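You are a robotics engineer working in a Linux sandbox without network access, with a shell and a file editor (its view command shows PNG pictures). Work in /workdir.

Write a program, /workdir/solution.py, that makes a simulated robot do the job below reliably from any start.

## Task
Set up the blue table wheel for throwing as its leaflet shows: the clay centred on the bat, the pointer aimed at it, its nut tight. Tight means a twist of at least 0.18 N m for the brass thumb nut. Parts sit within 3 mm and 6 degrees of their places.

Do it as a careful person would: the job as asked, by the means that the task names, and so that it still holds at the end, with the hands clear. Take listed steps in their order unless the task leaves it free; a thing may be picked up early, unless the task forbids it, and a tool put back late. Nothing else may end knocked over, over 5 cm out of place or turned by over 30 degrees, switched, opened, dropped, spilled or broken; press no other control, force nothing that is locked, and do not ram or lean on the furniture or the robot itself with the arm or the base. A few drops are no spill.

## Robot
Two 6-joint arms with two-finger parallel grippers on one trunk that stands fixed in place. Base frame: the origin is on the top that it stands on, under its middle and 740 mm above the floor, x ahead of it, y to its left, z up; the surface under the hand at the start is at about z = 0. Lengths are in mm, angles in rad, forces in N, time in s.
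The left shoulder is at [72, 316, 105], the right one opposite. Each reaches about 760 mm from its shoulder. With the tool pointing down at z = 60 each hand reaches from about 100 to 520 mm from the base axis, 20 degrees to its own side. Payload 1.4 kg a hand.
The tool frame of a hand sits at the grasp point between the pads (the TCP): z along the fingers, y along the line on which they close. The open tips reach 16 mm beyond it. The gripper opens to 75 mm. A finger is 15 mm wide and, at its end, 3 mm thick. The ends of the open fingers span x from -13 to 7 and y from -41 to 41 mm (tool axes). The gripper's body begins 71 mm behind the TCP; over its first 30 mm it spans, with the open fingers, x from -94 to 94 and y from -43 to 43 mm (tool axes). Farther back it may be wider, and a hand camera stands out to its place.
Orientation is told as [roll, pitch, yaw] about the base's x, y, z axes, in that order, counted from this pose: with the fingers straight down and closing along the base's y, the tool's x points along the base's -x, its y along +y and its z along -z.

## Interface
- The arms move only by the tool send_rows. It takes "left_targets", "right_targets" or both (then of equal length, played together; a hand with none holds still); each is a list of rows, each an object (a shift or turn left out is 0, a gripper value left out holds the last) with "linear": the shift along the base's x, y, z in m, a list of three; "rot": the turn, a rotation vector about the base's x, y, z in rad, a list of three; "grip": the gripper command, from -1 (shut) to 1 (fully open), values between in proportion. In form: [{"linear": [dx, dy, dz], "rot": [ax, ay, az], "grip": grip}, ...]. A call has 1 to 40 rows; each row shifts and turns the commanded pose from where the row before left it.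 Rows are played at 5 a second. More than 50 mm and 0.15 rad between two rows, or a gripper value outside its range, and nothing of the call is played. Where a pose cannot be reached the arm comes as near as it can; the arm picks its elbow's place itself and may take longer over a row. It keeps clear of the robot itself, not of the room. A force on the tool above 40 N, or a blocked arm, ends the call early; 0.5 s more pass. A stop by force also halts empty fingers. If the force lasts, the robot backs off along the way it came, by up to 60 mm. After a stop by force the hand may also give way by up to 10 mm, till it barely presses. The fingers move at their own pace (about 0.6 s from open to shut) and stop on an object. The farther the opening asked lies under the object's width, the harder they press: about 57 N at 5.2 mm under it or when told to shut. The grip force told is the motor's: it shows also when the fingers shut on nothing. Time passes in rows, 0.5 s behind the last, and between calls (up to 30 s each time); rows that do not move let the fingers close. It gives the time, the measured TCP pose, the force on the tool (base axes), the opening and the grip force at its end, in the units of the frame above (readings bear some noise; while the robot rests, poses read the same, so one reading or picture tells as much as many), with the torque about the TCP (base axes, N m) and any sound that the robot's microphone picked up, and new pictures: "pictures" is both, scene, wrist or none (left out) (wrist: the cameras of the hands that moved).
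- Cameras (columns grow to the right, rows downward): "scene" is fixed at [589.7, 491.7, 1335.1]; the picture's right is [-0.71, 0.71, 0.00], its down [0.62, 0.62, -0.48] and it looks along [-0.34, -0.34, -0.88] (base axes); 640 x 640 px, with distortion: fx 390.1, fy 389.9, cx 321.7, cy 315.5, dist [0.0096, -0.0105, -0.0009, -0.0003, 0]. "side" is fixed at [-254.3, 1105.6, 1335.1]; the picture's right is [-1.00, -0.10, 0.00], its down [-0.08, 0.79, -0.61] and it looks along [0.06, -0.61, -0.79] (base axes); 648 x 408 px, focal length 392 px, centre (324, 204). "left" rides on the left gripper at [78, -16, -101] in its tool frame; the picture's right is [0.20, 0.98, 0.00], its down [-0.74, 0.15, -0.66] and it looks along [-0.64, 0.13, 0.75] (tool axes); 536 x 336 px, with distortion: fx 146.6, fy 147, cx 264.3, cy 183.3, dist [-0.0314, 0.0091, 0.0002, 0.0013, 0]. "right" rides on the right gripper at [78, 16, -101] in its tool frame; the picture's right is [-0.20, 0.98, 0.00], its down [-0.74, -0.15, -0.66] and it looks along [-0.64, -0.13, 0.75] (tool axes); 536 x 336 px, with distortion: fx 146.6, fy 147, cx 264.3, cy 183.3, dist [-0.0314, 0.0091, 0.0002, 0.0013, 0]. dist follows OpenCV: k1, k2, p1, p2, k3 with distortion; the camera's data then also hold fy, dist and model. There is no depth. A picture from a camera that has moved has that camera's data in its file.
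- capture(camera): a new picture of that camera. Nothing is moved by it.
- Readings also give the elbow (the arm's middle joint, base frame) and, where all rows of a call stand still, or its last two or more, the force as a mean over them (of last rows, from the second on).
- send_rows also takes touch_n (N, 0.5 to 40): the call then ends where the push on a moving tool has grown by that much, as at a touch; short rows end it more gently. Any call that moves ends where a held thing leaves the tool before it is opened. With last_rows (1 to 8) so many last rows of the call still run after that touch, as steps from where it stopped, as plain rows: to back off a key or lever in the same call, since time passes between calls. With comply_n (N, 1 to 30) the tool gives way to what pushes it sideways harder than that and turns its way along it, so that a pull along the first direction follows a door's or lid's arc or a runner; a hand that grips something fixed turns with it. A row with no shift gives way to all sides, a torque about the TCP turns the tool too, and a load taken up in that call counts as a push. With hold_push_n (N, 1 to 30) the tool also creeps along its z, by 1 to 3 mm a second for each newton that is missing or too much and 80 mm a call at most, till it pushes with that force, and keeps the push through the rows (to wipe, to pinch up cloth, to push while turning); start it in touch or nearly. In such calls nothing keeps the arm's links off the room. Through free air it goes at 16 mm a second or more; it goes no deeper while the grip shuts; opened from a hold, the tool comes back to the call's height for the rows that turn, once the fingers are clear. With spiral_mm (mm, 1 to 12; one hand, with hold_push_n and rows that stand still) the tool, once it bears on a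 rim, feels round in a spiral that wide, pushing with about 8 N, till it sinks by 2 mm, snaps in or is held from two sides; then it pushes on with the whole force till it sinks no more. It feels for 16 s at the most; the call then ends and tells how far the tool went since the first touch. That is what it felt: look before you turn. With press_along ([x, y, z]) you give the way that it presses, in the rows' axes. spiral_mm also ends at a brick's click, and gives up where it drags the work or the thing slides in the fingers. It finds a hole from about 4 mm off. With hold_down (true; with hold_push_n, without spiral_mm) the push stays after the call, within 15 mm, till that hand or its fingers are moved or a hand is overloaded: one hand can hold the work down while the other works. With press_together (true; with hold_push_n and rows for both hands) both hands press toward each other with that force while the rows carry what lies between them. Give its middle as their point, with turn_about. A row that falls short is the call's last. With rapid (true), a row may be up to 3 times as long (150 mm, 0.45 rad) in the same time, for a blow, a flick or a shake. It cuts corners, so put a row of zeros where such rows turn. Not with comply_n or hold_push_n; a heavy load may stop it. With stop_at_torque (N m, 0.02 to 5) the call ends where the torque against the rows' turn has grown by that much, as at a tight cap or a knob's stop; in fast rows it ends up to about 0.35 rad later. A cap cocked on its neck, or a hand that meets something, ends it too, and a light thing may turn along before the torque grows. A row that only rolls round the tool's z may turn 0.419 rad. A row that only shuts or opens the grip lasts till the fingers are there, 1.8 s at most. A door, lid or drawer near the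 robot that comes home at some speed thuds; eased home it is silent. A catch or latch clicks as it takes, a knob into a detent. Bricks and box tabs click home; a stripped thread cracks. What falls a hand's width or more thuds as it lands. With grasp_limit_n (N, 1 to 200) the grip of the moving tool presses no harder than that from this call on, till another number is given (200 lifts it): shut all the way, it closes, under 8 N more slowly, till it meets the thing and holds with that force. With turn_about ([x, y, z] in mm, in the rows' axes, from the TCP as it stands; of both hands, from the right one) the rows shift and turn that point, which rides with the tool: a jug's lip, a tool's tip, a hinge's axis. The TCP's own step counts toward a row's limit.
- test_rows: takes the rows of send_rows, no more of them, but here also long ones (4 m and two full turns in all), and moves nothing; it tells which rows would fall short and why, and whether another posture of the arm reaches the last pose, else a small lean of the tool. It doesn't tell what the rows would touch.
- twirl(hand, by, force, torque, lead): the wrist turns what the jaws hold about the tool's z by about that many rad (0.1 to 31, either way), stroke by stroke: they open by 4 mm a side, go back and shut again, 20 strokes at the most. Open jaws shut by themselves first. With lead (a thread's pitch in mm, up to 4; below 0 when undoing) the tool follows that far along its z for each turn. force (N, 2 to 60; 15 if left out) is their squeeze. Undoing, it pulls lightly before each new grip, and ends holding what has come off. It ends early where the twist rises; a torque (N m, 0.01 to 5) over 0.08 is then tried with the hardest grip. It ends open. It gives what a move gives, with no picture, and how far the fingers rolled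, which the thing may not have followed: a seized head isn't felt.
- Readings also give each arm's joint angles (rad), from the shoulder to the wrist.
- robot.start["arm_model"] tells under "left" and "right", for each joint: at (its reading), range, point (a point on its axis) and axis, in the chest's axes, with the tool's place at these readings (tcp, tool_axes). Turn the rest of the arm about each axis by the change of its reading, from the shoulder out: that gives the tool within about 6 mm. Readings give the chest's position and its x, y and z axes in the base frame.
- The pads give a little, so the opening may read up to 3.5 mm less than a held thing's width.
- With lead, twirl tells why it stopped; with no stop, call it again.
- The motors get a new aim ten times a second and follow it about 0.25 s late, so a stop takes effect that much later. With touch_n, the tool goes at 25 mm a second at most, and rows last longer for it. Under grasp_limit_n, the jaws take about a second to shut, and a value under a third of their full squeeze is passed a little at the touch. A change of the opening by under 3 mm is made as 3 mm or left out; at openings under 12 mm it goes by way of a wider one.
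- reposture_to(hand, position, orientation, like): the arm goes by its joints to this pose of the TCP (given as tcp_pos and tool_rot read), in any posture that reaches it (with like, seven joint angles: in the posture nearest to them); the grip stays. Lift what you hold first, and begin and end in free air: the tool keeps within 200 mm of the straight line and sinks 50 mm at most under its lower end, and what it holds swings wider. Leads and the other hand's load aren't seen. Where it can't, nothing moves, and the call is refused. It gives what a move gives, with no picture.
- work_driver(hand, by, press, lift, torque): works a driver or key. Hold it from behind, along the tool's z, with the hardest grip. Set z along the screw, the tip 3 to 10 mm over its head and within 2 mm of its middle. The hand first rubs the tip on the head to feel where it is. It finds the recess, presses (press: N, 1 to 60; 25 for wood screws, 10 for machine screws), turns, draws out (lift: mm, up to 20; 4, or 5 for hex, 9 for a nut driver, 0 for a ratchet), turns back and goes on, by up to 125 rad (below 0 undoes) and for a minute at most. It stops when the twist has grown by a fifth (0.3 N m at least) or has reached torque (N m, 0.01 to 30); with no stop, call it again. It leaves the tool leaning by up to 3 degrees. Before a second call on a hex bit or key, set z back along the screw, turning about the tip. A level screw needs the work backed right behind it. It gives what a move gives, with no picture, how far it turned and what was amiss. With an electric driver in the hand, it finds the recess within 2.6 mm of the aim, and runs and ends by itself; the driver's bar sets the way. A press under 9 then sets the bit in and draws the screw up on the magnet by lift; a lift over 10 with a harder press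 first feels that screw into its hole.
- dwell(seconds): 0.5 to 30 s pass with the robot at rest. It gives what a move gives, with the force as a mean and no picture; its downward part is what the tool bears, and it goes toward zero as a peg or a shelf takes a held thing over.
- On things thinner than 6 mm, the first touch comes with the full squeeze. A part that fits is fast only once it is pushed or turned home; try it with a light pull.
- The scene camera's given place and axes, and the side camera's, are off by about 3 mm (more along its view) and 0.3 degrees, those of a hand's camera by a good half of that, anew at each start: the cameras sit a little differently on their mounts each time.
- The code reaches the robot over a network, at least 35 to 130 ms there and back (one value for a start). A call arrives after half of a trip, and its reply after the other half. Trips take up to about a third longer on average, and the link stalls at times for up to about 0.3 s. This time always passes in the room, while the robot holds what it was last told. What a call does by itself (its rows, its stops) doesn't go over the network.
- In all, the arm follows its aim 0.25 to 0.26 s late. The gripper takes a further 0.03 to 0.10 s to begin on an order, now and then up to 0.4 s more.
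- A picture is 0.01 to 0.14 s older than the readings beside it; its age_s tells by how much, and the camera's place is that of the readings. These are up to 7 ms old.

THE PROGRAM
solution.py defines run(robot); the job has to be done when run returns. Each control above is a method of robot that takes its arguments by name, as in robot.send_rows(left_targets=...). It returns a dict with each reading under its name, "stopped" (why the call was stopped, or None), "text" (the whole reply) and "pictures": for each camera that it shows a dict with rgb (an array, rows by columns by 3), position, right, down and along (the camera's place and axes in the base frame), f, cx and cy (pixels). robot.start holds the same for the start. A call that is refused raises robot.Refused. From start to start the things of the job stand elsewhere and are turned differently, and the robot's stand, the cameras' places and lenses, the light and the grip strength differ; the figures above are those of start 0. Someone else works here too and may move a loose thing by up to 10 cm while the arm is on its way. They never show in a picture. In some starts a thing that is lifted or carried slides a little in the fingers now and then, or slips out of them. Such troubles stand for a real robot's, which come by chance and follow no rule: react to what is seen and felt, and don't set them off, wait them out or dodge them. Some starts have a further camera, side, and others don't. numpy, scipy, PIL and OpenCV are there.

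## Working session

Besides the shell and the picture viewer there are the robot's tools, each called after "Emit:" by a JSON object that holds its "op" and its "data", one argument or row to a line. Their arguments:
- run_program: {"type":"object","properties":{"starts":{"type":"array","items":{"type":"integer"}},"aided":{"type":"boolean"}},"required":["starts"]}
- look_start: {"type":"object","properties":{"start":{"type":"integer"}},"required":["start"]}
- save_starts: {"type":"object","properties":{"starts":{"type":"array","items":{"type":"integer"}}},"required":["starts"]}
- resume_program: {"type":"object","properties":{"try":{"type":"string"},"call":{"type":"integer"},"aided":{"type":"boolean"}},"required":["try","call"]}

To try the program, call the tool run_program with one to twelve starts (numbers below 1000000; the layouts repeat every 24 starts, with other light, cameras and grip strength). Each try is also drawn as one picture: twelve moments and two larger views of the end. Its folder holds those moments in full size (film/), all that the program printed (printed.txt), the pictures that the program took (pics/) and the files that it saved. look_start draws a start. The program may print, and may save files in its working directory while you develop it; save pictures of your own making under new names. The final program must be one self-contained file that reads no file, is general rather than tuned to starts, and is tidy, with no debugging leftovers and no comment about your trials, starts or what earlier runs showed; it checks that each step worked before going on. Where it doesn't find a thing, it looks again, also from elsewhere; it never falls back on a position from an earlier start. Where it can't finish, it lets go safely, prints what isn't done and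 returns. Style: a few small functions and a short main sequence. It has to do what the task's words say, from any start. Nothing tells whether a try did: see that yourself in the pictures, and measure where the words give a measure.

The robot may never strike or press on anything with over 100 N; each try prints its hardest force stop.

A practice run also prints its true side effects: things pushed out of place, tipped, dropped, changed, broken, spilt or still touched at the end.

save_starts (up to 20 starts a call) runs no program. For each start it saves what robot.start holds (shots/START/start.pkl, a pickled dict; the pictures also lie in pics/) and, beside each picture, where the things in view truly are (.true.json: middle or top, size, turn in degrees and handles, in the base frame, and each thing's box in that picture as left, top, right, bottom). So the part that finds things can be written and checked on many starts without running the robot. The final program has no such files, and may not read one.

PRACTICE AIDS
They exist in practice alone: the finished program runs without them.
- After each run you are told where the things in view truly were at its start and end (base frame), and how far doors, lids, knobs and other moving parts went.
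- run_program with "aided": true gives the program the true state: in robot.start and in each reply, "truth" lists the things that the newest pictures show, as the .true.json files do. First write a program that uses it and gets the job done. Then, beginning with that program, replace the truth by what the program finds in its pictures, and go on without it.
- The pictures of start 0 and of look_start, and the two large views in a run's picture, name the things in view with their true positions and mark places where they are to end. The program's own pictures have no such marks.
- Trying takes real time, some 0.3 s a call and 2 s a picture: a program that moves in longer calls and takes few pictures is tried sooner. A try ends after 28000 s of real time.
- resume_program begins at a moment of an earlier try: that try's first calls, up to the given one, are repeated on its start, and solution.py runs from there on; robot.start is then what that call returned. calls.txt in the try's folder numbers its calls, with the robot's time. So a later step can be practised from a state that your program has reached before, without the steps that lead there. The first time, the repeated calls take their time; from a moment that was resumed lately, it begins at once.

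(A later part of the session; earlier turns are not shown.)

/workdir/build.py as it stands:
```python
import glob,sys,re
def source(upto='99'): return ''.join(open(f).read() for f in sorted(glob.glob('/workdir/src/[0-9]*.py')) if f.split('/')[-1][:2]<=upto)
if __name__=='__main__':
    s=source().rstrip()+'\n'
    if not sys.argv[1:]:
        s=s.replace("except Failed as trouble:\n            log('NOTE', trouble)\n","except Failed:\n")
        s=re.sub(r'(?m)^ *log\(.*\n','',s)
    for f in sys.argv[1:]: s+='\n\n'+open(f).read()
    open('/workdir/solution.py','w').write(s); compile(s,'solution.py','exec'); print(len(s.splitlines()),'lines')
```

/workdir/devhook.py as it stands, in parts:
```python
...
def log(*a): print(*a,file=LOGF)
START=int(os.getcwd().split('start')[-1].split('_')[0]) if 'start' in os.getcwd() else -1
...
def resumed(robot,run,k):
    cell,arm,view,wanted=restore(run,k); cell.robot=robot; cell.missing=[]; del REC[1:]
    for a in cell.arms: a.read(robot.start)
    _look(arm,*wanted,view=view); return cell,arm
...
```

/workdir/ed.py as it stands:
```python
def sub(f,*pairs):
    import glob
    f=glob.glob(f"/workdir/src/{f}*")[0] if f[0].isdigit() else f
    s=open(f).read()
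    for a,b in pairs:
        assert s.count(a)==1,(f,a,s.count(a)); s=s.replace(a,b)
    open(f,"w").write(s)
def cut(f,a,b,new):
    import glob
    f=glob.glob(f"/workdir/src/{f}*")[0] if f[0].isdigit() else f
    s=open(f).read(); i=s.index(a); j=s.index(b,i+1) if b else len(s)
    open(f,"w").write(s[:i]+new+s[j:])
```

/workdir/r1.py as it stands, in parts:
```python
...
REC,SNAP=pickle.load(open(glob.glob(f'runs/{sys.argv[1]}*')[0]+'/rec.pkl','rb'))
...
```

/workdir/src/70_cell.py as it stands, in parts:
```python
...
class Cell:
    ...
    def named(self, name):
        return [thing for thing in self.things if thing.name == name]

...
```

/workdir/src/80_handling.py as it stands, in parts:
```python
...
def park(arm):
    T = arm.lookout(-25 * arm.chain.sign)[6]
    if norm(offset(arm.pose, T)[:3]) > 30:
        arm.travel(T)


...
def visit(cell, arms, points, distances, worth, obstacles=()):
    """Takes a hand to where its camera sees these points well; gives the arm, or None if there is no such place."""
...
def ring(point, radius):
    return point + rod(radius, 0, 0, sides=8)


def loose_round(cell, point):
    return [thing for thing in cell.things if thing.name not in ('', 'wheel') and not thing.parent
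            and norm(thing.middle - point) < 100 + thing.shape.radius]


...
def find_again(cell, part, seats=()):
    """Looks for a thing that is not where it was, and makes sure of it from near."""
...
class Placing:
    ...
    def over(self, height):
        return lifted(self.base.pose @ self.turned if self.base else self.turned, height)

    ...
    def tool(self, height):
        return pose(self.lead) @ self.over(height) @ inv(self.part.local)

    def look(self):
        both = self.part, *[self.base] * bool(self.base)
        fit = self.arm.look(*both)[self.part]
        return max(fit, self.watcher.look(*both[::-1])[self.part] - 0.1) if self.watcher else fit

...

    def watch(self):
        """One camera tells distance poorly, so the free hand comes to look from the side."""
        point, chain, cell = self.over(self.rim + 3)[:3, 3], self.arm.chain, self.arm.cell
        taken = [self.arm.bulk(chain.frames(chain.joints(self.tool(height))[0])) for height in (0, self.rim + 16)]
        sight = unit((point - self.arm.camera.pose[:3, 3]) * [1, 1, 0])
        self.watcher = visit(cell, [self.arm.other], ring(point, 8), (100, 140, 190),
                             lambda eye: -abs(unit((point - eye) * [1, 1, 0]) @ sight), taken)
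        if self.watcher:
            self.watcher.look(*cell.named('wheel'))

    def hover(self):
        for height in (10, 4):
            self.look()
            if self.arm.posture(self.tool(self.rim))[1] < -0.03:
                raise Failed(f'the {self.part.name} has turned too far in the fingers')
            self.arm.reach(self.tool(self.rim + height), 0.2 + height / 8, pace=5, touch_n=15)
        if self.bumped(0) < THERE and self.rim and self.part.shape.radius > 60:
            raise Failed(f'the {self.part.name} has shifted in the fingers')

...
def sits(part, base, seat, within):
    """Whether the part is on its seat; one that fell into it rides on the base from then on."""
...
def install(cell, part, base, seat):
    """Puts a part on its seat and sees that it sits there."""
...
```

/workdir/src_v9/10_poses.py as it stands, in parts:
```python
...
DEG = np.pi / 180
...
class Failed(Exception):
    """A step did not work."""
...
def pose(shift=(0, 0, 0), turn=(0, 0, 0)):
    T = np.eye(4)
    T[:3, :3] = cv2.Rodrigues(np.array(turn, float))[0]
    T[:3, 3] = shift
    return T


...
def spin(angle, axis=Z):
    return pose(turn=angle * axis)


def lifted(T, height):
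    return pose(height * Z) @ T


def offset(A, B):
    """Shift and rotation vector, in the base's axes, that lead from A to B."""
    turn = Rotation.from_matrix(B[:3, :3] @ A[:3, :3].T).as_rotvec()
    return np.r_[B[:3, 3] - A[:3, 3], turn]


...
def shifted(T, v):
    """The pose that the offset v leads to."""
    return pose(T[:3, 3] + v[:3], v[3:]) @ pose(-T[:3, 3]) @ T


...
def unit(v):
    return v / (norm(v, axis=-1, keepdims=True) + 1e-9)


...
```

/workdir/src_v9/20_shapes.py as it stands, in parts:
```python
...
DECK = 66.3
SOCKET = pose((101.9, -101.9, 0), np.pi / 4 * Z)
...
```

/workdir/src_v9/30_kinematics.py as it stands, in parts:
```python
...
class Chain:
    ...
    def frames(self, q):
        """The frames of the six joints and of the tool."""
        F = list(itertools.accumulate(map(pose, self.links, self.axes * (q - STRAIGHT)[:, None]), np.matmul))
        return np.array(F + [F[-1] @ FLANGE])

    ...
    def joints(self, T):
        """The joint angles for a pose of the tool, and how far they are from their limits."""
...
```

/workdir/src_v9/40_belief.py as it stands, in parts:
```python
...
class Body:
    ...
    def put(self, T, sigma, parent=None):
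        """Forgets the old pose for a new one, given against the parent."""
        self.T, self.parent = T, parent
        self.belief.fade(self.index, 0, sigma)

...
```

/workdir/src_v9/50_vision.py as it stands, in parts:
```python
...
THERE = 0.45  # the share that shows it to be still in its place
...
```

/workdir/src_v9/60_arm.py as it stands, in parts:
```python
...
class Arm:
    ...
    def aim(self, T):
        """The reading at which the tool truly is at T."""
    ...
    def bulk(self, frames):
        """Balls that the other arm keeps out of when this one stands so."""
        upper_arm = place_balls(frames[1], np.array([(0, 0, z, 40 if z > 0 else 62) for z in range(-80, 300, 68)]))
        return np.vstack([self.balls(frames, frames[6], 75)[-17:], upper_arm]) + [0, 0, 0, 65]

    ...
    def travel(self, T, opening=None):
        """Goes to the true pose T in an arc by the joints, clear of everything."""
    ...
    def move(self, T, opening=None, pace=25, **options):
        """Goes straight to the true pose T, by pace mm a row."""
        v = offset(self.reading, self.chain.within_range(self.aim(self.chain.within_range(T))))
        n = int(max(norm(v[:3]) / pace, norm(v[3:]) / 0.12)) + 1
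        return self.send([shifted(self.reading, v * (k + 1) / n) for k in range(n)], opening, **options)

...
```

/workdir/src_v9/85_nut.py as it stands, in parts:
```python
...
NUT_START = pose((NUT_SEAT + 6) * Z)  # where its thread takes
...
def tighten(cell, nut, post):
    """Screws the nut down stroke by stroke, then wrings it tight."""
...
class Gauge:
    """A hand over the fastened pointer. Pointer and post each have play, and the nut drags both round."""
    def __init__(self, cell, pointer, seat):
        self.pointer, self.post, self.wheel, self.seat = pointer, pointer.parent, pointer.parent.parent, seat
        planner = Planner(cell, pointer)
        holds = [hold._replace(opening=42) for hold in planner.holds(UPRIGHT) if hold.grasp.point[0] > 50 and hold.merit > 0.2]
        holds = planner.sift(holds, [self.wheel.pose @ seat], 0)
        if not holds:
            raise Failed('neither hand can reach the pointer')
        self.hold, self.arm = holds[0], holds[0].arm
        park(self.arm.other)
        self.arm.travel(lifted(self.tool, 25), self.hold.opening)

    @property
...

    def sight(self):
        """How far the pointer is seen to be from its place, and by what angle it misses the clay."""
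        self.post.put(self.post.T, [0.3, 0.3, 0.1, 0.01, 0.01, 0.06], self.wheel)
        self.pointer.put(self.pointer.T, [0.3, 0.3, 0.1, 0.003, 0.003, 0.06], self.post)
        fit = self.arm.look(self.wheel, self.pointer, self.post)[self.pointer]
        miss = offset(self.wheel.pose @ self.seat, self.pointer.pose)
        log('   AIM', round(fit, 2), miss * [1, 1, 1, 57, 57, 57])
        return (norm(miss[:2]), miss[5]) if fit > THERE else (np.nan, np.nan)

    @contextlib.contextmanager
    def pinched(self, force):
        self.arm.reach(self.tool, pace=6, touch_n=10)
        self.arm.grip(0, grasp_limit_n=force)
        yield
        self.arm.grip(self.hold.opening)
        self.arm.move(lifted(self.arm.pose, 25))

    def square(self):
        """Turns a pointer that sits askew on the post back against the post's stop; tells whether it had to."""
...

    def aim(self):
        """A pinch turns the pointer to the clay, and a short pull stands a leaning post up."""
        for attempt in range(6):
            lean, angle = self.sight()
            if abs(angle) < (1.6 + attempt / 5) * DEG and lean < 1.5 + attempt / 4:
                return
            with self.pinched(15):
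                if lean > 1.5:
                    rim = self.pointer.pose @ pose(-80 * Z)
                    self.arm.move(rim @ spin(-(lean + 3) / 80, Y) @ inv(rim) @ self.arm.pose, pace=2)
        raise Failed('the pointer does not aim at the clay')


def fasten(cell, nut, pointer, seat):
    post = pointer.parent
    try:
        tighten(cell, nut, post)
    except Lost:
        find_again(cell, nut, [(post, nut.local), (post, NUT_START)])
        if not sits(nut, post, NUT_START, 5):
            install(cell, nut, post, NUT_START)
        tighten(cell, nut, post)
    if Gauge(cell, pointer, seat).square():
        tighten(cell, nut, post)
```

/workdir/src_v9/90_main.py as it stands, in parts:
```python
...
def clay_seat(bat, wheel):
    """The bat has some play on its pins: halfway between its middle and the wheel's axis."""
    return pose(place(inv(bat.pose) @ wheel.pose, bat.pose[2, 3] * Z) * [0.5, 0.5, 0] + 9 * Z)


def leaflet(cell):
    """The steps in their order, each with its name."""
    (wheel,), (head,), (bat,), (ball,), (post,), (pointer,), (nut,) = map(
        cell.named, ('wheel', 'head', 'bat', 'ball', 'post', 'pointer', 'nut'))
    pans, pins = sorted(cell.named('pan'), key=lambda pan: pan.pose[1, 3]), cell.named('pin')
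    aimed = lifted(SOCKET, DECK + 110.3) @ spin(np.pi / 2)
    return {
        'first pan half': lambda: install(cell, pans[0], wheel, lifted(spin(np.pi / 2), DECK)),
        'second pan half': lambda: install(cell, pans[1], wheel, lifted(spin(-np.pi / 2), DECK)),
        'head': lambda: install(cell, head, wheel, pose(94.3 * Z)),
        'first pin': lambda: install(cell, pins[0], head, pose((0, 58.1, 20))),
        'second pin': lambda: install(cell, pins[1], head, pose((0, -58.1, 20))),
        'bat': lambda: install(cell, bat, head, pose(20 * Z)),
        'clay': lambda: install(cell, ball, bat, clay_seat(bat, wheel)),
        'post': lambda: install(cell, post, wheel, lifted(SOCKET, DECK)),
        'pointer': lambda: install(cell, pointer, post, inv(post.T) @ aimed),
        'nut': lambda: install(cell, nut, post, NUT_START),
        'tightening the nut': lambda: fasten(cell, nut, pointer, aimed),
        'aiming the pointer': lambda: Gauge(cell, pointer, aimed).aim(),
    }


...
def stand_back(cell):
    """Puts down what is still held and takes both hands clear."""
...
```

```bash
cd /workdir && python - <<'E'
from ed import *
cut('80','    def watch(self):','    def hover(self):','''    def watch(self):
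        self.watcher = second_eye(self.arm, self.over(self.rim + 3)[:3, 3], [self.tool(0), self.tool(self.rim + 16)])

''')
sub('80',('''def loose_round(cell, point):''','''def second_eye(arm, point, tools):
    """One camera tells distance poorly, so the free hand comes to look from the side, clear of the arm at these poses."""
    taken = [arm.bulk(arm.chain.frames(arm.chain.joints(T)[0])) for T in tools]
    sight = unit((point - arm.camera.pose[:3, 3]) * [1, 1, 0])
    watcher = visit(arm.cell, [arm.other], ring(point, 8), (100, 140, 190),
                    lambda eye: -abs(unit((point - eye) * [1, 1, 0]) @ sight), taken)
    if watcher:
        watcher.look(*arm.cell.named('wheel'))
    return watcher


def loose_round(cell, point):'''))
sub('90',('''def leaflet(cell):''','''def check_clay(cell, ball, bat, seat):
    """Looks at the clay with both hands, and centres it once more if it has shifted."""
    ball.put(seat, [2, 2, 0.2, 0.005, 0.005, 0.01], bat)
    fits = [arm.look(bat, ball)[ball] for arm in cell.arms
            if visit(cell, [arm], ring(ball.middle, 35), (70, 100), lambda eye: unit(eye - ball.middle)[2])]
    log('   CLAY', fits, offset(bat.pose @ seat, ball.pose)[:3], ball.middle - bat.parent.parent.pose[:3, 3])
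    if fits and max(fits) < THERE:
        find_again(cell, ball, [(bat, seat)])
    if not sits(ball, bat, seat, 2.1):
        install(cell, ball, bat, seat)


def leaflet(cell):'''),("""        'aiming the pointer'""","""        'checking the clay': lambda: check_clay(cell, ball, bat, clay_seat(bat, wheel)),
        'aiming the pointer'"""))
E
sed -n '/def watch/,/def hover/p' src/80_handling.py
cat > x17.py <<'E'
def tr():
    for t in REC[-1][2].get('truth') or []:
        if t['name'] in ('gauge post','gauge pointer','brass thumb nut','stiff clay ball'): TR[t['name'][-4:]]=(*[int(x) for x in t['centre']],int(t['yaw']),t['tilt'])
TR={}
def go(robot):
    run,k={232:('056_start232',593),234:('056_start234',612),237:('056_start237',538),240:('056_start240',682)}[START]
    cell,arm=resumed(robot,run,k); wheel,post,pointer,nut=[cell.named(n)[0] for n in('wheel','post','pointer','nut')]
    aimed=lifted(SOCKET, DECK + 110.3) @ spin(np.pi / 2)
    leaflet(cell)['checking the clay'](); tr(); log('NOTE',TR)
    g=Gauge(cell,pointer,aimed); w=second_eye(g.arm,pointer.pose[:3,3]-30*Z,[g.tool,lifted(g.tool,25)]); arm=g.arm
    def sight(tag):
        post.put(post.T,[.3,.3,.5,.02,.02,.06],wheel); pointer.put(pointer.T,[.3,.3,.1,.003,.003,.06],post); TR.clear()
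        f=arm.look(wheel,pointer,post)[pointer]; tr(); m1=offset(wheel.pose@aimed,pointer.pose)
        f2=w.look(wheel,pointer,post)[pointer]; tr(); m=offset(wheel.pose@aimed,pointer.pose); p=offset(wheel.pose@post.T,post.pose); S=[1,1,1,57,57,57]
        log('NOTE',tag,f'{f:.2f} {f2:.2f}',m1[:3].round(1),'ptr',(m*S)[[0,1,2,5]].round(1),'postyaw',(p*S)[5].round(1),'nut',(nut.middle-(wheel.pose@post.T)[:3,3])[:2].round(1),*[TR.get(n) for n in('post','nter',' nut')])
    def act(phi,pull=0,down=0):
        g.seat=aimed@spin(phi*DEG)
        with g.pinched(15):
            if pull:
                rim=pointer.pose@pose(-80*Z); arm.move(rim@spin(-pull/80,Y)@inv(rim)@arm.pose,pace=2)
        sight(f'phi{phi} pull{pull}')
    sight('first')
    for a in ((-2.3,),(-2.3,3),(0,),(0,2.5),(0,5),(-2.3,),(-2.3,5)): act(*a)
    stand_back(cell)
E
python build.py devhook.py x17.py
```

```text
    def watch(self):
        self.watcher = second_eye(self.arm, self.over(self.rim + 3)[:3, 3], [self.tool(0), self.tool(self.rim + 16)])

    def hover(self):
2146 lines
```

Emit:
{"op": "resume_program", "data": {
  "try": "056_start232",
  "call": 593,
  "aided": true
}}

```text
start 232: the program ran to its end; ended at 1468 s after 203 calls; force stops 0; side effects: none; picture: runs/057_start232/film.png
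truly, at the start (base frame, mm): splash pan half middle [293.0, 341.0, 20.0], turned 4.0 degrees; splash pan half middle [379.0, 493.0, 20.0], turned 0.0 degrees; aluminium head middle [317.0, -95.0, 10.0], turned -88.0 degrees; small red bat middle [494.0, -111.0, 33.0], turned -94.0 degrees; stiff clay ball middle [196.0, -193.0, 22.0], turned -92.0 degrees; bat pin middle [355.0, -286.0, 29.0], turned -88.0 degrees; bat pin middle [400.0, -284.0, 29.0], turned -88.0 degrees; gauge post middle [450.0, -283.0, 72.0], turned -88.0 degrees; gauge pointer middle [555.0, 246.0, 8.0], turned -93.0 degrees; brass thumb nut middle [635.0, -212.0, 7.0], turned -91.0 degrees; pin rack middle [405.0, -284.0, 15.0], turned -88.0 degrees; blue bar die middle [416.0, -370.0, 5.0], turned -90.0 degrees; red strap die middle [338.0, -370.0, 5.0], turned -90.0 degrees; white piston middle [495.0, -370.0, 19.0], turned -90.0 degrees; banded barrel middle [360.0, -460.0, 37.0], turned -90.0 degrees; table wheel middle [380.0, 130.0, 56.0], turned -90.0 degrees
truly, at the end (base frame, mm): splash pan half middle [319.0, 129.0, 86.0], turned 91.0 degrees; splash pan half middle [441.0, 131.0, 86.0], turned -90.0 degrees; aluminium head middle [380.0, 130.0, 104.0], turned -90.0 degrees; small red bat middle [380.0, 132.0, 119.0], turned -90.0 degrees; stiff clay ball middle [381.0, 131.0, 145.0], turned -70.0 degrees; bat pin middle [381.0, 189.0, 113.0], turned -60.0 degrees; bat pin middle [380.0, 73.0, 113.0], turned -76.0 degrees; gauge post middle [481.0, 29.0, 134.0], turned -45.0 degrees; gauge pointer middle [451.0, 62.0, 183.0], turned -47.0 degrees; brass thumb nut middle [481.0, 30.0, 198.0], turned -58.0 degrees; banded barrel middle [360.0, -460.0, 37.0], turned -90.0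 degrees; red strap die middle [338.0, -370.0, 5.0], turned -90.0 degrees; die ring middle [265.0, -460.0, 7.0], turned -90.0 degrees; yellow coil die middle [260.0, -370.0, 5.0], turned -90.0 degrees; blue bar die middle [416.0, -370.0, 5.0], turned -90.0 degrees; clay slug middle [475.0, -455.0, 24.0], turned -90.0 degrees
```

Emit:
{"op": "resume_program", "data": {
  "try": "056_start237",
  "call": 538,
  "aided": true
}}

```text
start 237: the program ran to its end; ended at 1080 s after 82 calls; force stops 0; side effects: none; picture: runs/058_start237/film.png
truly, at the start (base frame, mm): splash pan half middle [334.0, 350.0, 20.0], turned 6.0 degrees; splash pan half middle [380.0, 499.0, 20.0], turned 0.0 degrees; aluminium head middle [299.0, -113.0, 10.0], turned -87.0 degrees; small red bat middle [498.0, -102.0, 33.0], turned -90.0 degrees; stiff clay ball middle [246.0, -285.0, 22.0], turned -117.0 degrees; bat pin middle [359.0, -266.0, 29.0], turned -90.0 degrees; bat pin middle [404.0, -266.0, 29.0], turned -90.0 degrees; gauge post middle [454.0, -266.0, 72.0], turned -90.0 degrees; gauge pointer middle [531.0, 359.0, 8.0], turned -73.0 degrees; brass thumb nut middle [553.0, -280.0, 7.0], turned -60.0 degrees; pin rack middle [409.0, -266.0, 15.0], turned -90.0 degrees; blue bar die middle [416.0, -370.0, 5.0], turned -90.0 degrees; red strap die middle [338.0, -370.0, 5.0], turned -90.0 degrees; white piston middle [495.0, -370.0, 19.0], turned -90.0 degrees; banded barrel middle [360.0, -460.0, 37.0], turned -90.0 degrees; table wheel middle [380.0, 130.0, 56.0], turned -90.0 degrees
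truly, at the end (base frame, mm): splash pan half middle [319.0, 130.0, 86.0], turned 91.0 degrees; splash pan half middle [441.0, 130.0, 86.0], turned -89.0 degrees; aluminium head middle [380.0, 130.0, 104.0], turned -90.0 degrees; small red bat middle [380.0, 132.0, 119.0], turned -90.0 degrees; stiff clay ball middle [380.0, 132.0, 145.0], turned -140.0 degrees; bat pin middle [380.0, 73.0, 113.0], turned -75.0 degrees; gauge post middle [481.0, 29.0, 134.0], turned -46.0 degrees; gauge pointer middle [450.0, 62.0, 182.0], turned -47.0 degrees; brass thumb nut middle [480.0, 30.0, 198.0], turned -29.0 degrees; banded barrel middle [360.0, -460.0, 37.0], turned -90.0 degrees; red strap die middle [338.0, -370.0, 5.0], turned -90.0 degrees; die ring middle [265.0, -460.0, 7.0], turned -90.0 degrees; yellow coil die middle [260.0, -370.0, 5.0], turned -90.0 degrees; blue bar die middle [416.0, -370.0, 5.0], turned -90.0 degrees; clay slug middle [475.0, -455.0, 24.0], turned -90.0 degrees; pin rack middle [408.0, -266.0, 15.0], turned -90.0 degrees
```

```bash
cd /workdir; for r in 057_start232 058_start237; do grep -E "^NOTE|CLAY|PLAN|FREE|SEAT|watch|FAILED" runs/$r/log.txt | sed -E 's/ +/ /g' | cut -c1-210; echo; done
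```

```text
 watch left 3.25 [387.4 133. 225.7 0. 155. 0. ]
 watch right 2.56 [367.4 124.6 224.7 -54.3 131. 19.7]
 CLAY [np.float64(0.656754277024203), np.float64(0.4849572426214251)] [-3.26 1.78 -0.02] [ -3.73 2.6 145.48]
NOTE off its seat [-3.26 1.78 -0.02 -0.01 -0.07 -0.01] -0.0
PLAN ball left 0.96 False [ -3.2 0. 28.5 0. 160. 0. ]
 watch right 1.98 [298.5 -9.7 228.9 -56.8 98.4 39.8]
 SEAT [ 1.49 0.05 -0.49 0.43 0.35 0.11]
 FREE [ 1.75 -0.33 -0.29 0.05 -0.41 -0.04]
NOTE off its seat [ 1.75 -0.33 -0.29 0.05 -0.41 -0.04] -0.3
PLAN ball left 0.96 False [ -2.3 2.3 28.5 61.7 148.9 -10.9]
 watch right 1.98 [298.8 -9.5 229. -56.8 98.4 39.8]
 SEAT [ 0.95 0.27 -0.06 -0.05 0.12 -0.06]
 FREE [ 0.99 -0.09 -0.27 0.15 -0.07 -0.08]
NOTE {'ball': (381, 131, 145, -70, 0), 'post': (481, 29, 134, -45, 2), 'nter': (449, 63, 182, -47, 2), ' nut': (479, 31, 198, -58, 2)}
 watch right 1.45 [412.9 -36.5 195.9 -37.1 89.6 34. ]
NOTE first 0.00 0.85 [ 0. -0. -0.] ptr [-1.8 1.4 0.3 -3.4] postyaw -1.4 nut [-2.7 1.7] (481, 29, 134, -45, 2) (449, 63, 182, -47, 2) (479, 31, 198, -58, 2)
NOTE phi-2.3 pull0 0.81 0.84 [-2. 1.7 0.3] ptr [-1.7 1.3 0.2 -2.3] postyaw -1.1 nut [-2.4 1.8] (481, 29, 134, -45, 2) (449, 63, 182, -47, 2) (479, 31, 198, -58, 2)
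NOTE phi-2.3 pull3 0.78 0.88 [-0.3 0.2 0.4] ptr [-0.1 -0. 0.3 -2.3] postyaw -0.9 nut [-0.6 0.1] (482, 29, 134, -45, 0) (451, 61, 183, -47, 0) (481, 29, 198, -58, 0)
NOTE phi0 pull0 0.76 0.85 [-0.7 0.2 0.6] ptr [ 0.2 -0.7 0.2 -0.3] postyaw 0.1 nut [-0.2 -0.7] (482, 28, 134, -43, 0) (450, 60, 183, -45, 0) (482, 28, 198, -56, 0)
NOTE phi0 pull2.5 0.70 0.86 [-1.2 0.6 0.2] ptr [-1.1 0.4 0.1 -2.1] postyaw -0.7 nut [-1.6 0.7] (481, 29, 134, -45, 1) (450, 62, 183, -47, 1) (480, 30, 198, -58, 1)
NOTE phi0 pull5 0.73 0.88 [-1.8 1.8 0.3] ptr [-1.7 1.6 0.1 -2.1] postyaw -1.4 nut [-2.2 2.2] (481, 29, 134, -45, 2) (449, 63, 182, -47, 2) (479, 31, 198, -58, 2)
NOTE phi-2.3 pull0 0.77 0.86 [-2.4 2.4 0.6] ptr [-1.7 1.5 0.2 -2.6] postyaw -0.9 nut [-2.2 2. ] (481, 29, 134, -45, 2) (450, 63, 182, -47, 2) (480, 31, 198, -58, 2)
NOTE phi-2.3 pull5 0.83 0.86 [-1. 1.1 0.6] ptr [-0.6 0.8 0.3 -2.1] postyaw -1.3 nut [-1.1 1.1] (481, 29, 134, -45, 1) (451, 62, 183, -47, 1) (481, 30, 198, -58, 1)

 watch left 3.25 [383.2 125.9 226.1 59.8 144.5 -13.3]
 watch right 2.34 [345.1 122.6 218.6 -16.3 124.1 8.5]
 CLAY [np.float64(0.8389151538878091), np.float64(0.4228592801991163)] [-0.1 0.8 -0.03] [ -0.24 1.39 145.74]
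NOTE {'ball': (380, 132, 145, -140, 0), 'post': (482, 28, 134, -48, 1), 'nter': (453, 62, 183, -50, 1), ' nut': (481, 29, 198, -31, 1)}
 watch right 1.37 [411.6 -40.4 196.4 -37.1 89.6 34. ]
NOTE first 0.00 0.88 [ 0. -0. 0.] ptr [-0.2 -0.2 0.8 -4.9] postyaw -2.8 nut [-0.3 0.1] (482, 28, 134, -48, 1) (453, 62, 183, -50, 1) (481, 29, 198, -31, 1)
NOTE phi-2.3 pull0 0.79 0.89 [-1.1 0.2 0.7] ptr [-0.9 -0. 0.6 -2.4] postyaw -0.9 nut [-1.4 0.5] (482, 29, 134, -46, 1) (451, 62, 183, -47, 1) (481, 30, 198, -29, 1)
NOTE phi-2.3 pull3 0.77 0.84 [-1.3 0.3 0.7] ptr [-1.3 0.3 0.7 -1.8] postyaw -0.9 nut [-1.7 0.6] (481, 29, 134, -45, 1) (450, 61, 183, -47, 1) (481, 30, 198, -28, 1)
NOTE phi0 pull0 0.80 0.85 [-2. 0.8 1. ] ptr [-1.5 0.3 0.7 -0.4] postyaw 0.3 nut [-1.6 0.8] (481, 29, 134, -44, 1) (450, 61, 183, -45, 1) (481, 30, 198, -27, 1)
NOTE phi0 pull2.5 0.79 0.86 [-1. -0.6 0.6] ptr [-1. -0.6 0.6 -0.9] postyaw 0.4 nut [-1.2 -0.1] (481, 28, 134, -44, 1) (450, 60, 183, -46, 1) (481, 29, 198, -27, 1)
NOTE phi0 pull5 0.75 0.82 [-2.1 1.1 0.4] ptr [-2.1 1.1 0.5 -1.7] postyaw 0.6 nut [-2.5 2.2] (481, 30, 134, -45, 2) (449, 62, 182, -46, 2) (479, 31, 198, -28, 2)
NOTE phi-2.3 pull0 0.82 0.88 [-3. 2.3 1.8] ptr [-1.7 1.1 1. -2.3] postyaw -0.6 nut [-2.2 1.7] (481, 29, 134, -46, 2) (450, 63, 182, -47, 2) (480, 31, 198, -29, 2)
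NOTE phi-2.3 pull5 0.83 0.88 [-1.7 0.4 0.6] ptr [-1.7 0.4 0.6 -2.3] postyaw -1.5 nut [-2. 1.1] (481, 29, 134, -46, 1) (450, 62, 182, -47, 1) (480, 30, 198, -29, 1)
```

```bash
cd /workdir && cat > x17.py <<'E'
def tr():
    for t in REC[-1][2].get('truth') or []:
        if t['name'] in ('gauge post','gauge pointer','brass thumb nut','stiff clay ball'): TR[t['name'][-4:]]=(*[int(x) for x in t['centre']],int(t['yaw']),t['tilt'])
TR={}
def go(robot):
    run,k={232:('056_start232',593),234:('056_start234',612),237:('056_start237',538),240:('056_start240',682)}[START]
    cell,arm=resumed(robot,run,k); wheel,post,pointer,nut=[cell.named(n)[0] for n in('wheel','post','pointer','nut')]
    aimed=lifted(SOCKET, DECK + 110.3) @ spin(np.pi / 2)
    g=Gauge(cell,pointer,aimed); w=second_eye(g.arm,pointer.pose[:3,3]-30*Z,[g.tool,lifted(g.tool,25)]); arm=g.arm; arm.travel(lifted(g.tool,25),42)
    def sight(tag):
        post.put(post.T,[.3,.3,.5,.02,.02,.06],wheel); pointer.put(pointer.T,[.3,.3,.1,.003,.003,.06],post); TR.clear()
        f2=w.look(wheel,pointer,post)[pointer]; tr()
        f=arm.look(wheel,pointer,post)[pointer]; tr()
        m=offset(wheel.pose@aimed,pointer.pose); p=offset(wheel.pose@post.T,post.pose); S=[1,1,1,57,57,57]
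        log('NOTE',tag,f'{f:.2f} {f2:.2f}','ptr',(m*S)[[0,1,2,5]].round(1),'nut',(nut.middle-(wheel.pose@post.T)[:3,3])[:2].round(1),*[TR.get(n) for n in('nter',' nut')])
        return m
    def arc(d,h):
        rim=pointer.pose@pose(-h*Z); arm.move(rim@spin(-d/h,Y)@inv(rim)@arm.pose,pace=2)
    for v in 'ABCABCABC':
        with g.pinched(15): arc(-3,110)
        m=sight('   leaning')
        with g.pinched(15):
            lean=norm(m[:2])
            if v=='A': arc(lean+1,1e4)
            if v=='B': arc(lean+1,130)
            if v=='C':
                for _ in range(3):
                    m=sight('      held')
                    if norm(m[:2])<.5: break
                    arm.move(pose(-1.2*m[:3]*[1,1,0]+.3*Z*(m[:3]@pointer.pose[:3,0]))@arm.pose,pace=2)
        sight(v)
    stand_back(cell)
E
python build.py devhook.py x17.py
```

```text
2154 lines
```

Emit:
{"op": "resume_program", "data": {
  "try": "056_start237",
  "call": 538,
  "aided": true
}}

```text
start 237: the program ran to its end; ended at 1196 s after 208 calls; force stops 0; side effects: none; picture: runs/059_start237/film.png
truly, at the start (base frame, mm): splash pan half middle [334.0, 350.0, 20.0], turned 6.0 degrees; splash pan half middle [380.0, 499.0, 20.0], turned 0.0 degrees; aluminium head middle [299.0, -113.0, 10.0], turned -87.0 degrees; small red bat middle [498.0, -102.0, 33.0], turned -90.0 degrees; stiff clay ball middle [246.0, -285.0, 22.0], turned -117.0 degrees; bat pin middle [359.0, -266.0, 29.0], turned -90.0 degrees; bat pin middle [404.0, -266.0, 29.0], turned -90.0 degrees; gauge post middle [454.0, -266.0, 72.0], turned -90.0 degrees; gauge pointer middle [531.0, 359.0, 8.0], turned -73.0 degrees; brass thumb nut middle [553.0, -280.0, 7.0], turned -60.0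 degrees; pin rack middle [409.0, -266.0, 15.0], turned -90.0 degrees; blue bar die middle [416.0, -370.0, 5.0], turned -90.0 degrees; red strap die middle [338.0, -370.0, 5.0], turned -90.0 degrees; white piston middle [495.0, -370.0, 19.0], turned -90.0 degrees; banded barrel middle [360.0, -460.0, 37.0], turned -90.0 degrees; table wheel middle [380.0, 130.0, 56.0], turned -90.0 degrees
truly, at the end (base frame, mm): splash pan half middle [319.0, 130.0, 86.0], turned 91.0 degrees; splash pan half middle [441.0, 130.0, 86.0], turned -89.0 degrees; aluminium head middle [380.0, 130.0, 104.0], turned -90.0 degrees; small red bat middle [380.0, 132.0, 119.0], turned -90.0 degrees; stiff clay ball middle [380.0, 132.0, 145.0], turned -140.0 degrees; bat pin middle [380.0, 73.0, 113.0], turned -75.0 degrees; gauge post middle [481.0, 29.0, 134.0], turned -44.0 degrees; gauge pointer middle [449.0, 61.0, 182.0], turned -45.0 degrees; brass thumb nut middle [480.0, 30.0, 198.0], turned -27.0 degrees; banded barrel middle [360.0, -460.0, 37.0], turned -90.0 degrees; red strap die middle [338.0, -370.0, 5.0], turned -90.0 degrees; die ring middle [265.0, -460.0, 7.0], turned -90.0 degrees; yellow coil die middle [260.0, -370.0, 5.0], turned -90.0 degrees; blue bar die middle [416.0, -370.0, 5.0], turned -90.0 degrees; clay slug middle [475.0, -455.0, 24.0], turned -90.0 degrees; pin rack middle [408.0, -266.0, 15.0], turned -90.0 degrees
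```

Emit:
{"op": "resume_program", "data": {
  "try": "056_start232",
  "call": 593,
  "aided": true
}}

```text
start 232: the program ran to its end; ended at 1405 s after 207 calls; force stops 0; side effects: none; picture: runs/060_start232/film.png
truly, at the start (base frame, mm): splash pan half middle [293.0, 341.0, 20.0], turned 4.0 degrees; splash pan half middle [379.0, 493.0, 20.0], turned 0.0 degrees; aluminium head middle [317.0, -95.0, 10.0], turned -88.0 degrees; small red bat middle [494.0, -111.0, 33.0], turned -94.0 degrees; stiff clay ball middle [196.0, -193.0, 22.0], turned -92.0 degrees; bat pin middle [355.0, -286.0, 29.0], turned -88.0 degrees; bat pin middle [400.0, -284.0, 29.0], turned -88.0 degrees; gauge post middle [450.0, -283.0, 72.0], turned -88.0 degrees; gauge pointer middle [555.0, 246.0, 8.0], turned -93.0 degrees; brass thumb nut middle [635.0, -212.0, 7.0], turned -91.0 degrees; pin rack middle [405.0, -284.0, 15.0], turned -88.0 degrees; blue bar die middle [416.0, -370.0, 5.0], turned -90.0 degrees; red strap die middle [338.0, -370.0, 5.0], turned -90.0 degrees; white piston middle [495.0, -370.0, 19.0], turned -90.0 degrees; banded barrel middle [360.0, -460.0, 37.0], turned -90.0 degrees; table wheel middle [380.0, 130.0, 56.0], turned -90.0 degrees
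truly, at the end (base frame, mm): splash pan half middle [319.0, 129.0, 86.0], turned 91.0 degrees; splash pan half middle [441.0, 131.0, 86.0], turned -90.0 degrees; aluminium head middle [380.0, 130.0, 104.0], turned -90.0 degrees; small red bat middle [380.0, 132.0, 119.0], turned -90.0 degrees; stiff clay ball middle [376.0, 133.0, 145.0], turned -25.0 degrees; bat pin middle [381.0, 189.0, 113.0], turned -60.0 degrees; bat pin middle [380.0, 73.0, 113.0], turned -76.0 degrees; gauge post middle [481.0, 29.0, 134.0], turned -44.0 degrees; gauge pointer middle [449.0, 61.0, 182.0], turned -45.0 degrees; brass thumb nut middle [480.0, 30.0, 198.0], turned -56.0 degrees; banded barrel middle [360.0, -460.0, 37.0], turned -90.0 degrees; red strap die middle [338.0, -370.0, 5.0], turned -90.0 degrees; die ring middle [265.0, -460.0, 7.0], turned -90.0 degrees; yellow coil die middle [260.0, -370.0, 5.0], turned -90.0 degrees; blue bar die middle [416.0, -370.0, 5.0], turned -90.0 degrees; clay slug middle [475.0, -455.0, 24.0], turned -90.0 degrees
```

```bash
cd /workdir; for r in 059_start237 060_start232; do grep -E "^NOTE|FAILED" runs/$r/log.txt | sed -E 's/ +/ /g; s/^NOTE //; s/0\.[0-9][0-9] //g; s/, /,/g' | cut -c1-210; echo; done
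```

```text
leaning ptr [-1.7 0.5 0.5 -0.9] nut [-2.1 1.2] (449,61,182,-46,2) (480,31,198,-27,2)
A ptr [-2. 0.2 0.6 -0.8] nut [-2.5 0.7] (449,61,182,-45,2) (480,30,198,-27,2)
leaning ptr [-2.3 0.8 0.5 -1.9] nut [-2.8 1.7] (449,62,182,-46,2) (479,31,198,-28,2)
B ptr [-0.9 -0.7 0.6 -0.4] nut [-1. -0.3] (450,60,183,-45,1) (481,29,198,-26,1)
leaning ptr [-1.9 0.4 0.5 -0.9] nut [-2.1 1.4] (449,61,182,-45,2) (480,30,198,-27,2)
held ptr [-1.9 1. 0.4 -1. ] nut [-2.2 2. ] (449,62,182,-45,2) (480,32,198,-27,2)
held ptr [-1.5 1.1 0.4 -0.9] nut [-1.6 2. ] (449,62,182,-45,2) (481,31,198,-27,2)
held ptr [-1.1 0.3 0.3 -1.1] nut [-1.1 1.1] (450,62,183,-45,1) (482,31,198,-27,1)
C ptr [-1.9 0.6 0.5 -0.6] nut [-2.2 1.4] (449,61,182,-45,2) (480,30,198,-27,2)
leaning ptr [-2.3 0.8 0.4 -1.8] nut [-2.7 1.8] (449,62,182,-46,2) (479,31,198,-28,2)
A ptr [-2.8 0.3 0.8 -0.3] nut [-3.1 1.5] (449,61,182,-46,2) (479,31,198,-27,2)
leaning ptr [-0.2 -1.3 0.3 -1.6] nut [-0.2 -0.8] (451,60,183,-46,0) (482,28,198,-28,0)
B ptr [-1.1 -0.6 0.4 -0.4] nut [-1.2 0.1] (449,60,183,-45,1) (481,29,198,-27,1)
leaning ptr [-2.4 0.7 0.3 -1.7] nut [-2.8 1.8] (448,62,182,-46,2) (479,31,198,-28,2)
held ptr [-1.9 1.7 1.1 -0.8] nut [-1.9 2.3] (449,62,182,-45,2) (481,32,198,-27,2)
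held ptr [-1.3 1.2 1.1 -0.8] nut [-1.5 1.9] (450,62,182,-45,2) (481,32,198,-27,2)
held ptr [-1.1 1. 1.2 -0.9] nut [-1. 1.4] (450,62,183,-45,2) (482,31,198,-27,2)
C ptr [-2.2 0.7 0.5 -0.7] nut [-2.6 1.6] (449,61,182,-46,2) (479,30,198,-27,2)
leaning ptr [-2.6 0.7 0.3 -1.6] nut [-3. 1.8] (448,62,182,-46,2) (479,31,198,-28,2)
A ptr [-2.1 0.6 0.3 -1.2] nut [-2.5 1.7] (449,61,182,-46,2) (479,31,198,-27,2)
leaning ptr [-2.3 0.9 0.3 -1.7] nut [-2.6 2.1] (449,62,182,-46,2) (479,31,198,-28,2)
B ptr [-1.8 -0.4 0.8 0.2] nut [-1.9 0.5] (449,60,183,-45,1) (481,29,198,-27,1)
leaning ptr [-1.8 0.2 0.3 -0.4] nut [-2. 1.3] (448,61,182,-45,2) (480,30,198,-27,2)
held ptr [-1.2 0.7 0.2 -0.8] nut [-1.3 1.8] (450,62,182,-45,2) (481,31,198,-27,2)
held ptr [-1.4 0.8 0.6 -0.8] nut [-1.3 1.5] (450,62,182,-45,2) (481,31,198,-27,2)
held ptr [-0.6 0.7 0.3 -0.7] nut [-0.5 1.8] (450,61,183,-45,1) (482,31,198,-27,1)
C ptr [-2. 0.6 0.3 -0.6] nut [-2.2 1.5] (449,61,182,-45,2) (480,30,198,-27,2)

leaning ptr [-2.4 1.2 0.6 -2.4] nut [-2.7 2.1] (449,63,182,-47,2) (479,31,198,-58,2)
A ptr [-2. -0.2 0.6 -0.3] nut [-2.2 0.7] (449,61,183,-45,1) (480,30,198,-56,1)
leaning ptr [-2.7 1.1 0.5 -2.4] nut [-3.1 2.1] (449,63,182,-47,2) (479,31,198,-57,2)
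B ptr [-1. -1.3 0.7 0. ] nut [-0.9 -0.7] (450,60,183,-45,0) (482,28,198,-56,0)
leaning ptr [-2. 0.5 0.5 -1. ] nut [-2.3 1.2] (449,61,182,-45,1) (480,30,198,-56,1)
held ptr [-1.4 0.9 0.4 -1.1] nut [-1.6 1.7] (450,62,182,-45,1) (481,31,198,-56,1)
held ptr [-1.1 0.9 0.5 -0.9] nut [-1.3 1.7] (450,62,183,-45,1) (481,31,198,-56,1)
held ptr [-0.9 0.4 0.3 -1. ] nut [-1. 1.2] (450,61,183,-45,1) (482,30,198,-56,1)
C ptr [-1.8 0.3 0.4 -0.6] nut [-2.2 1. ] (449,61,183,-45,1) (480,30,198,-56,1)
leaning ptr [-2.6 1.3 0.4 -2.5] nut [-3.2 2.3] (449,63,182,-47,2) (479,31,198,-58,2)
A ptr [-2.4 -0. 0.5 -0.3] nut [-2.6 1. ] (449,61,182,-45,1) (480,30,198,-56,1)
leaning ptr [-2.6 1. 0.3 -2. ] nut [-3.1 2. ] (449,62,182,-47,2) (479,31,198,-57,2)
B ptr [-0.9 -1.3 0.6 -0.2] nut [-0.9 -0.5] (450,60,183,-45,0) (482,28,198,-56,0)
leaning ptr [-1.6 0.6 0.4 -0.6] nut [-1.9 1.4] (449,61,183,-45,1) (480,30,198,-56,1)
held ptr [-0.9 1.1 0.2 -0.7] nut [-1. 2.1] (450,62,183,-45,2) (482,31,198,-56,2)
held ptr [-0.7 1.1 0.3 -1. ] nut [-0.9 2.1] (450,62,183,-45,2) (482,31,198,-56,2)
held ptr [-0.6 0.8 0.3 -1. ] nut [-0.7 1.8] (451,62,183,-45,1) (482,31,198,-56,1)
C ptr [-2.3 -0.2 0.3 -0. ] nut [-2.4 0.8] (449,61,183,-45,1) (480,30,198,-56,1)
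leaning ptr [-2.6 1.2 0.3 -2.3] nut [-3. 2.3] (449,63,182,-47,2) (479,31,198,-58,2)
A ptr [-2.3 -0. 0.4 -0.1] nut [-2.5 0.9] (449,61,182,-45,1) (480,30,198,-56,1)
leaning ptr [-2.8 1.1 0.4 -2.2] nut [-3.3 2.2] (449,62,182,-47,2) (479,31,198,-58,2)
B ptr [-2.1 -0.1 0.2 -0.3] nut [-2.3 0.9] (449,61,182,-45,1) (480,30,198,-56,1)
leaning ptr [-2.7 1.3 0.3 -2.2] nut [-3.1 2.4] (449,63,182,-47,2) (479,31,198,-58,2)
held ptr [-2.9 0.4 0.3 -1.7] nut [-3.4 1.4] (448,61,182,-46,2) (479,30,198,-57,2)
held ptr [-1.8 0.7 1.2 -1.4] nut [-2. 1.8] (449,62,184,-45,1) (480,30,199,-56,1)
held ptr [-0.5 0.2 0.4 -1.3] nut [-0.5 1.3] (450,61,183,-45,1) (482,30,198,-56,1)
C ptr [-2.3 0.2 0.4 -0.5] nut [-2.5 1.3] (449,61,182,-45,2) (480,30,198,-56,2)
```

```bash
cd /workdir && python - <<'E'
from ed import *
sub('80',("    sight = unit((point - arm.camera.pose[:3, 3]) * [1, 1, 0])\n    watcher","    sight = unit((point - (tools[0] @ arm.camera.local)[:3, 3]) * [1, 1, 0])\n    watcher"))
sub('85',("""        park(self.arm.other)
        self.arm.travel(lifted(self.tool, 25), self.hold.opening)
""","""        self.watcher = second_eye(self.arm, self.post.middle + 12 * Z, [self.tool, lifted(self.tool, 25)])
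        if not self.watcher:
            park(self.arm.other)
        self.arm.travel(lifted(self.tool, 25), self.hold.opening)
"""))
cut('85','    def sight(self):','    @contextlib.contextmanager','''    def sight(self):
        """How far the post's top is seen to lean toward the clay, and by what angle the pointer misses it."""
        self.post.put(self.post.T, [0.3, 0.3, 0.5, 0.02, 0.02, 0.06], self.wheel)
        self.pointer.put(self.pointer.T, [0.3, 0.3, 0.1, 0.003, 0.003, 0.06], self.post)
        fit = max(arm.look(self.wheel, self.pointer, self.post)[self.pointer] for arm in (self.watcher, self.arm) if arm)
        miss = offset(np.eye(4), inv(self.wheel.pose @ self.seat) @ self.pointer.pose)
        log('   AIM', round(fit, 2), miss * [1, 1, 1, 57, 57, 57])
        return (miss[0], miss[5]) if fit > THERE else (np.nan, np.nan)

''')
cut('85','    def aim(self):',None,'''    def aim(self):
        """A pinch turns the pointer to the clay, and tilts a leaning post upright about its foot."""
        for attempt in range(7):
            lean, angle = self.sight()
            if abs(angle) < (1.6 + attempt / 5) * DEG and abs(lean) < 1 + attempt / 6:
                return
            with self.pinched(15):
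                if abs(lean) > 0.7:
                    foot = self.pointer.pose @ pose(-120 * Z)
                    self.arm.move(foot @ spin(-(lean + 1.4 * (lean > 0)) / 120, Y) @ inv(foot) @ self.arm.pose, pace=2)
        raise Failed('the pointer does not stay aimed at the clay')


def fasten(cell, nut, post):
    try:
        tighten(cell, nut, post)
    except Lost:
        find_again(cell, nut, [(post, nut.local), (post, NUT_START)])
        if not sits(nut, post, NUT_START, 5):
            install(cell, nut, post, NUT_START)
        tighten(cell, nut, post)


def aim_pointer(cell, nut, pointer, seat):
    gauge = Gauge(cell, pointer, seat)
    if gauge.square():
        fasten(cell, nut, pointer.parent)
        gauge = Gauge(cell, pointer, seat)
    gauge.aim()


''')
sub('90',("fasten(cell, nut, pointer, aimed)","fasten(cell, nut, post)"),("Gauge(cell, pointer, aimed).aim()","aim_pointer(cell, nut, pointer, aimed)"))
E
python build.py devhook.py
```

```text
2127 lines
```

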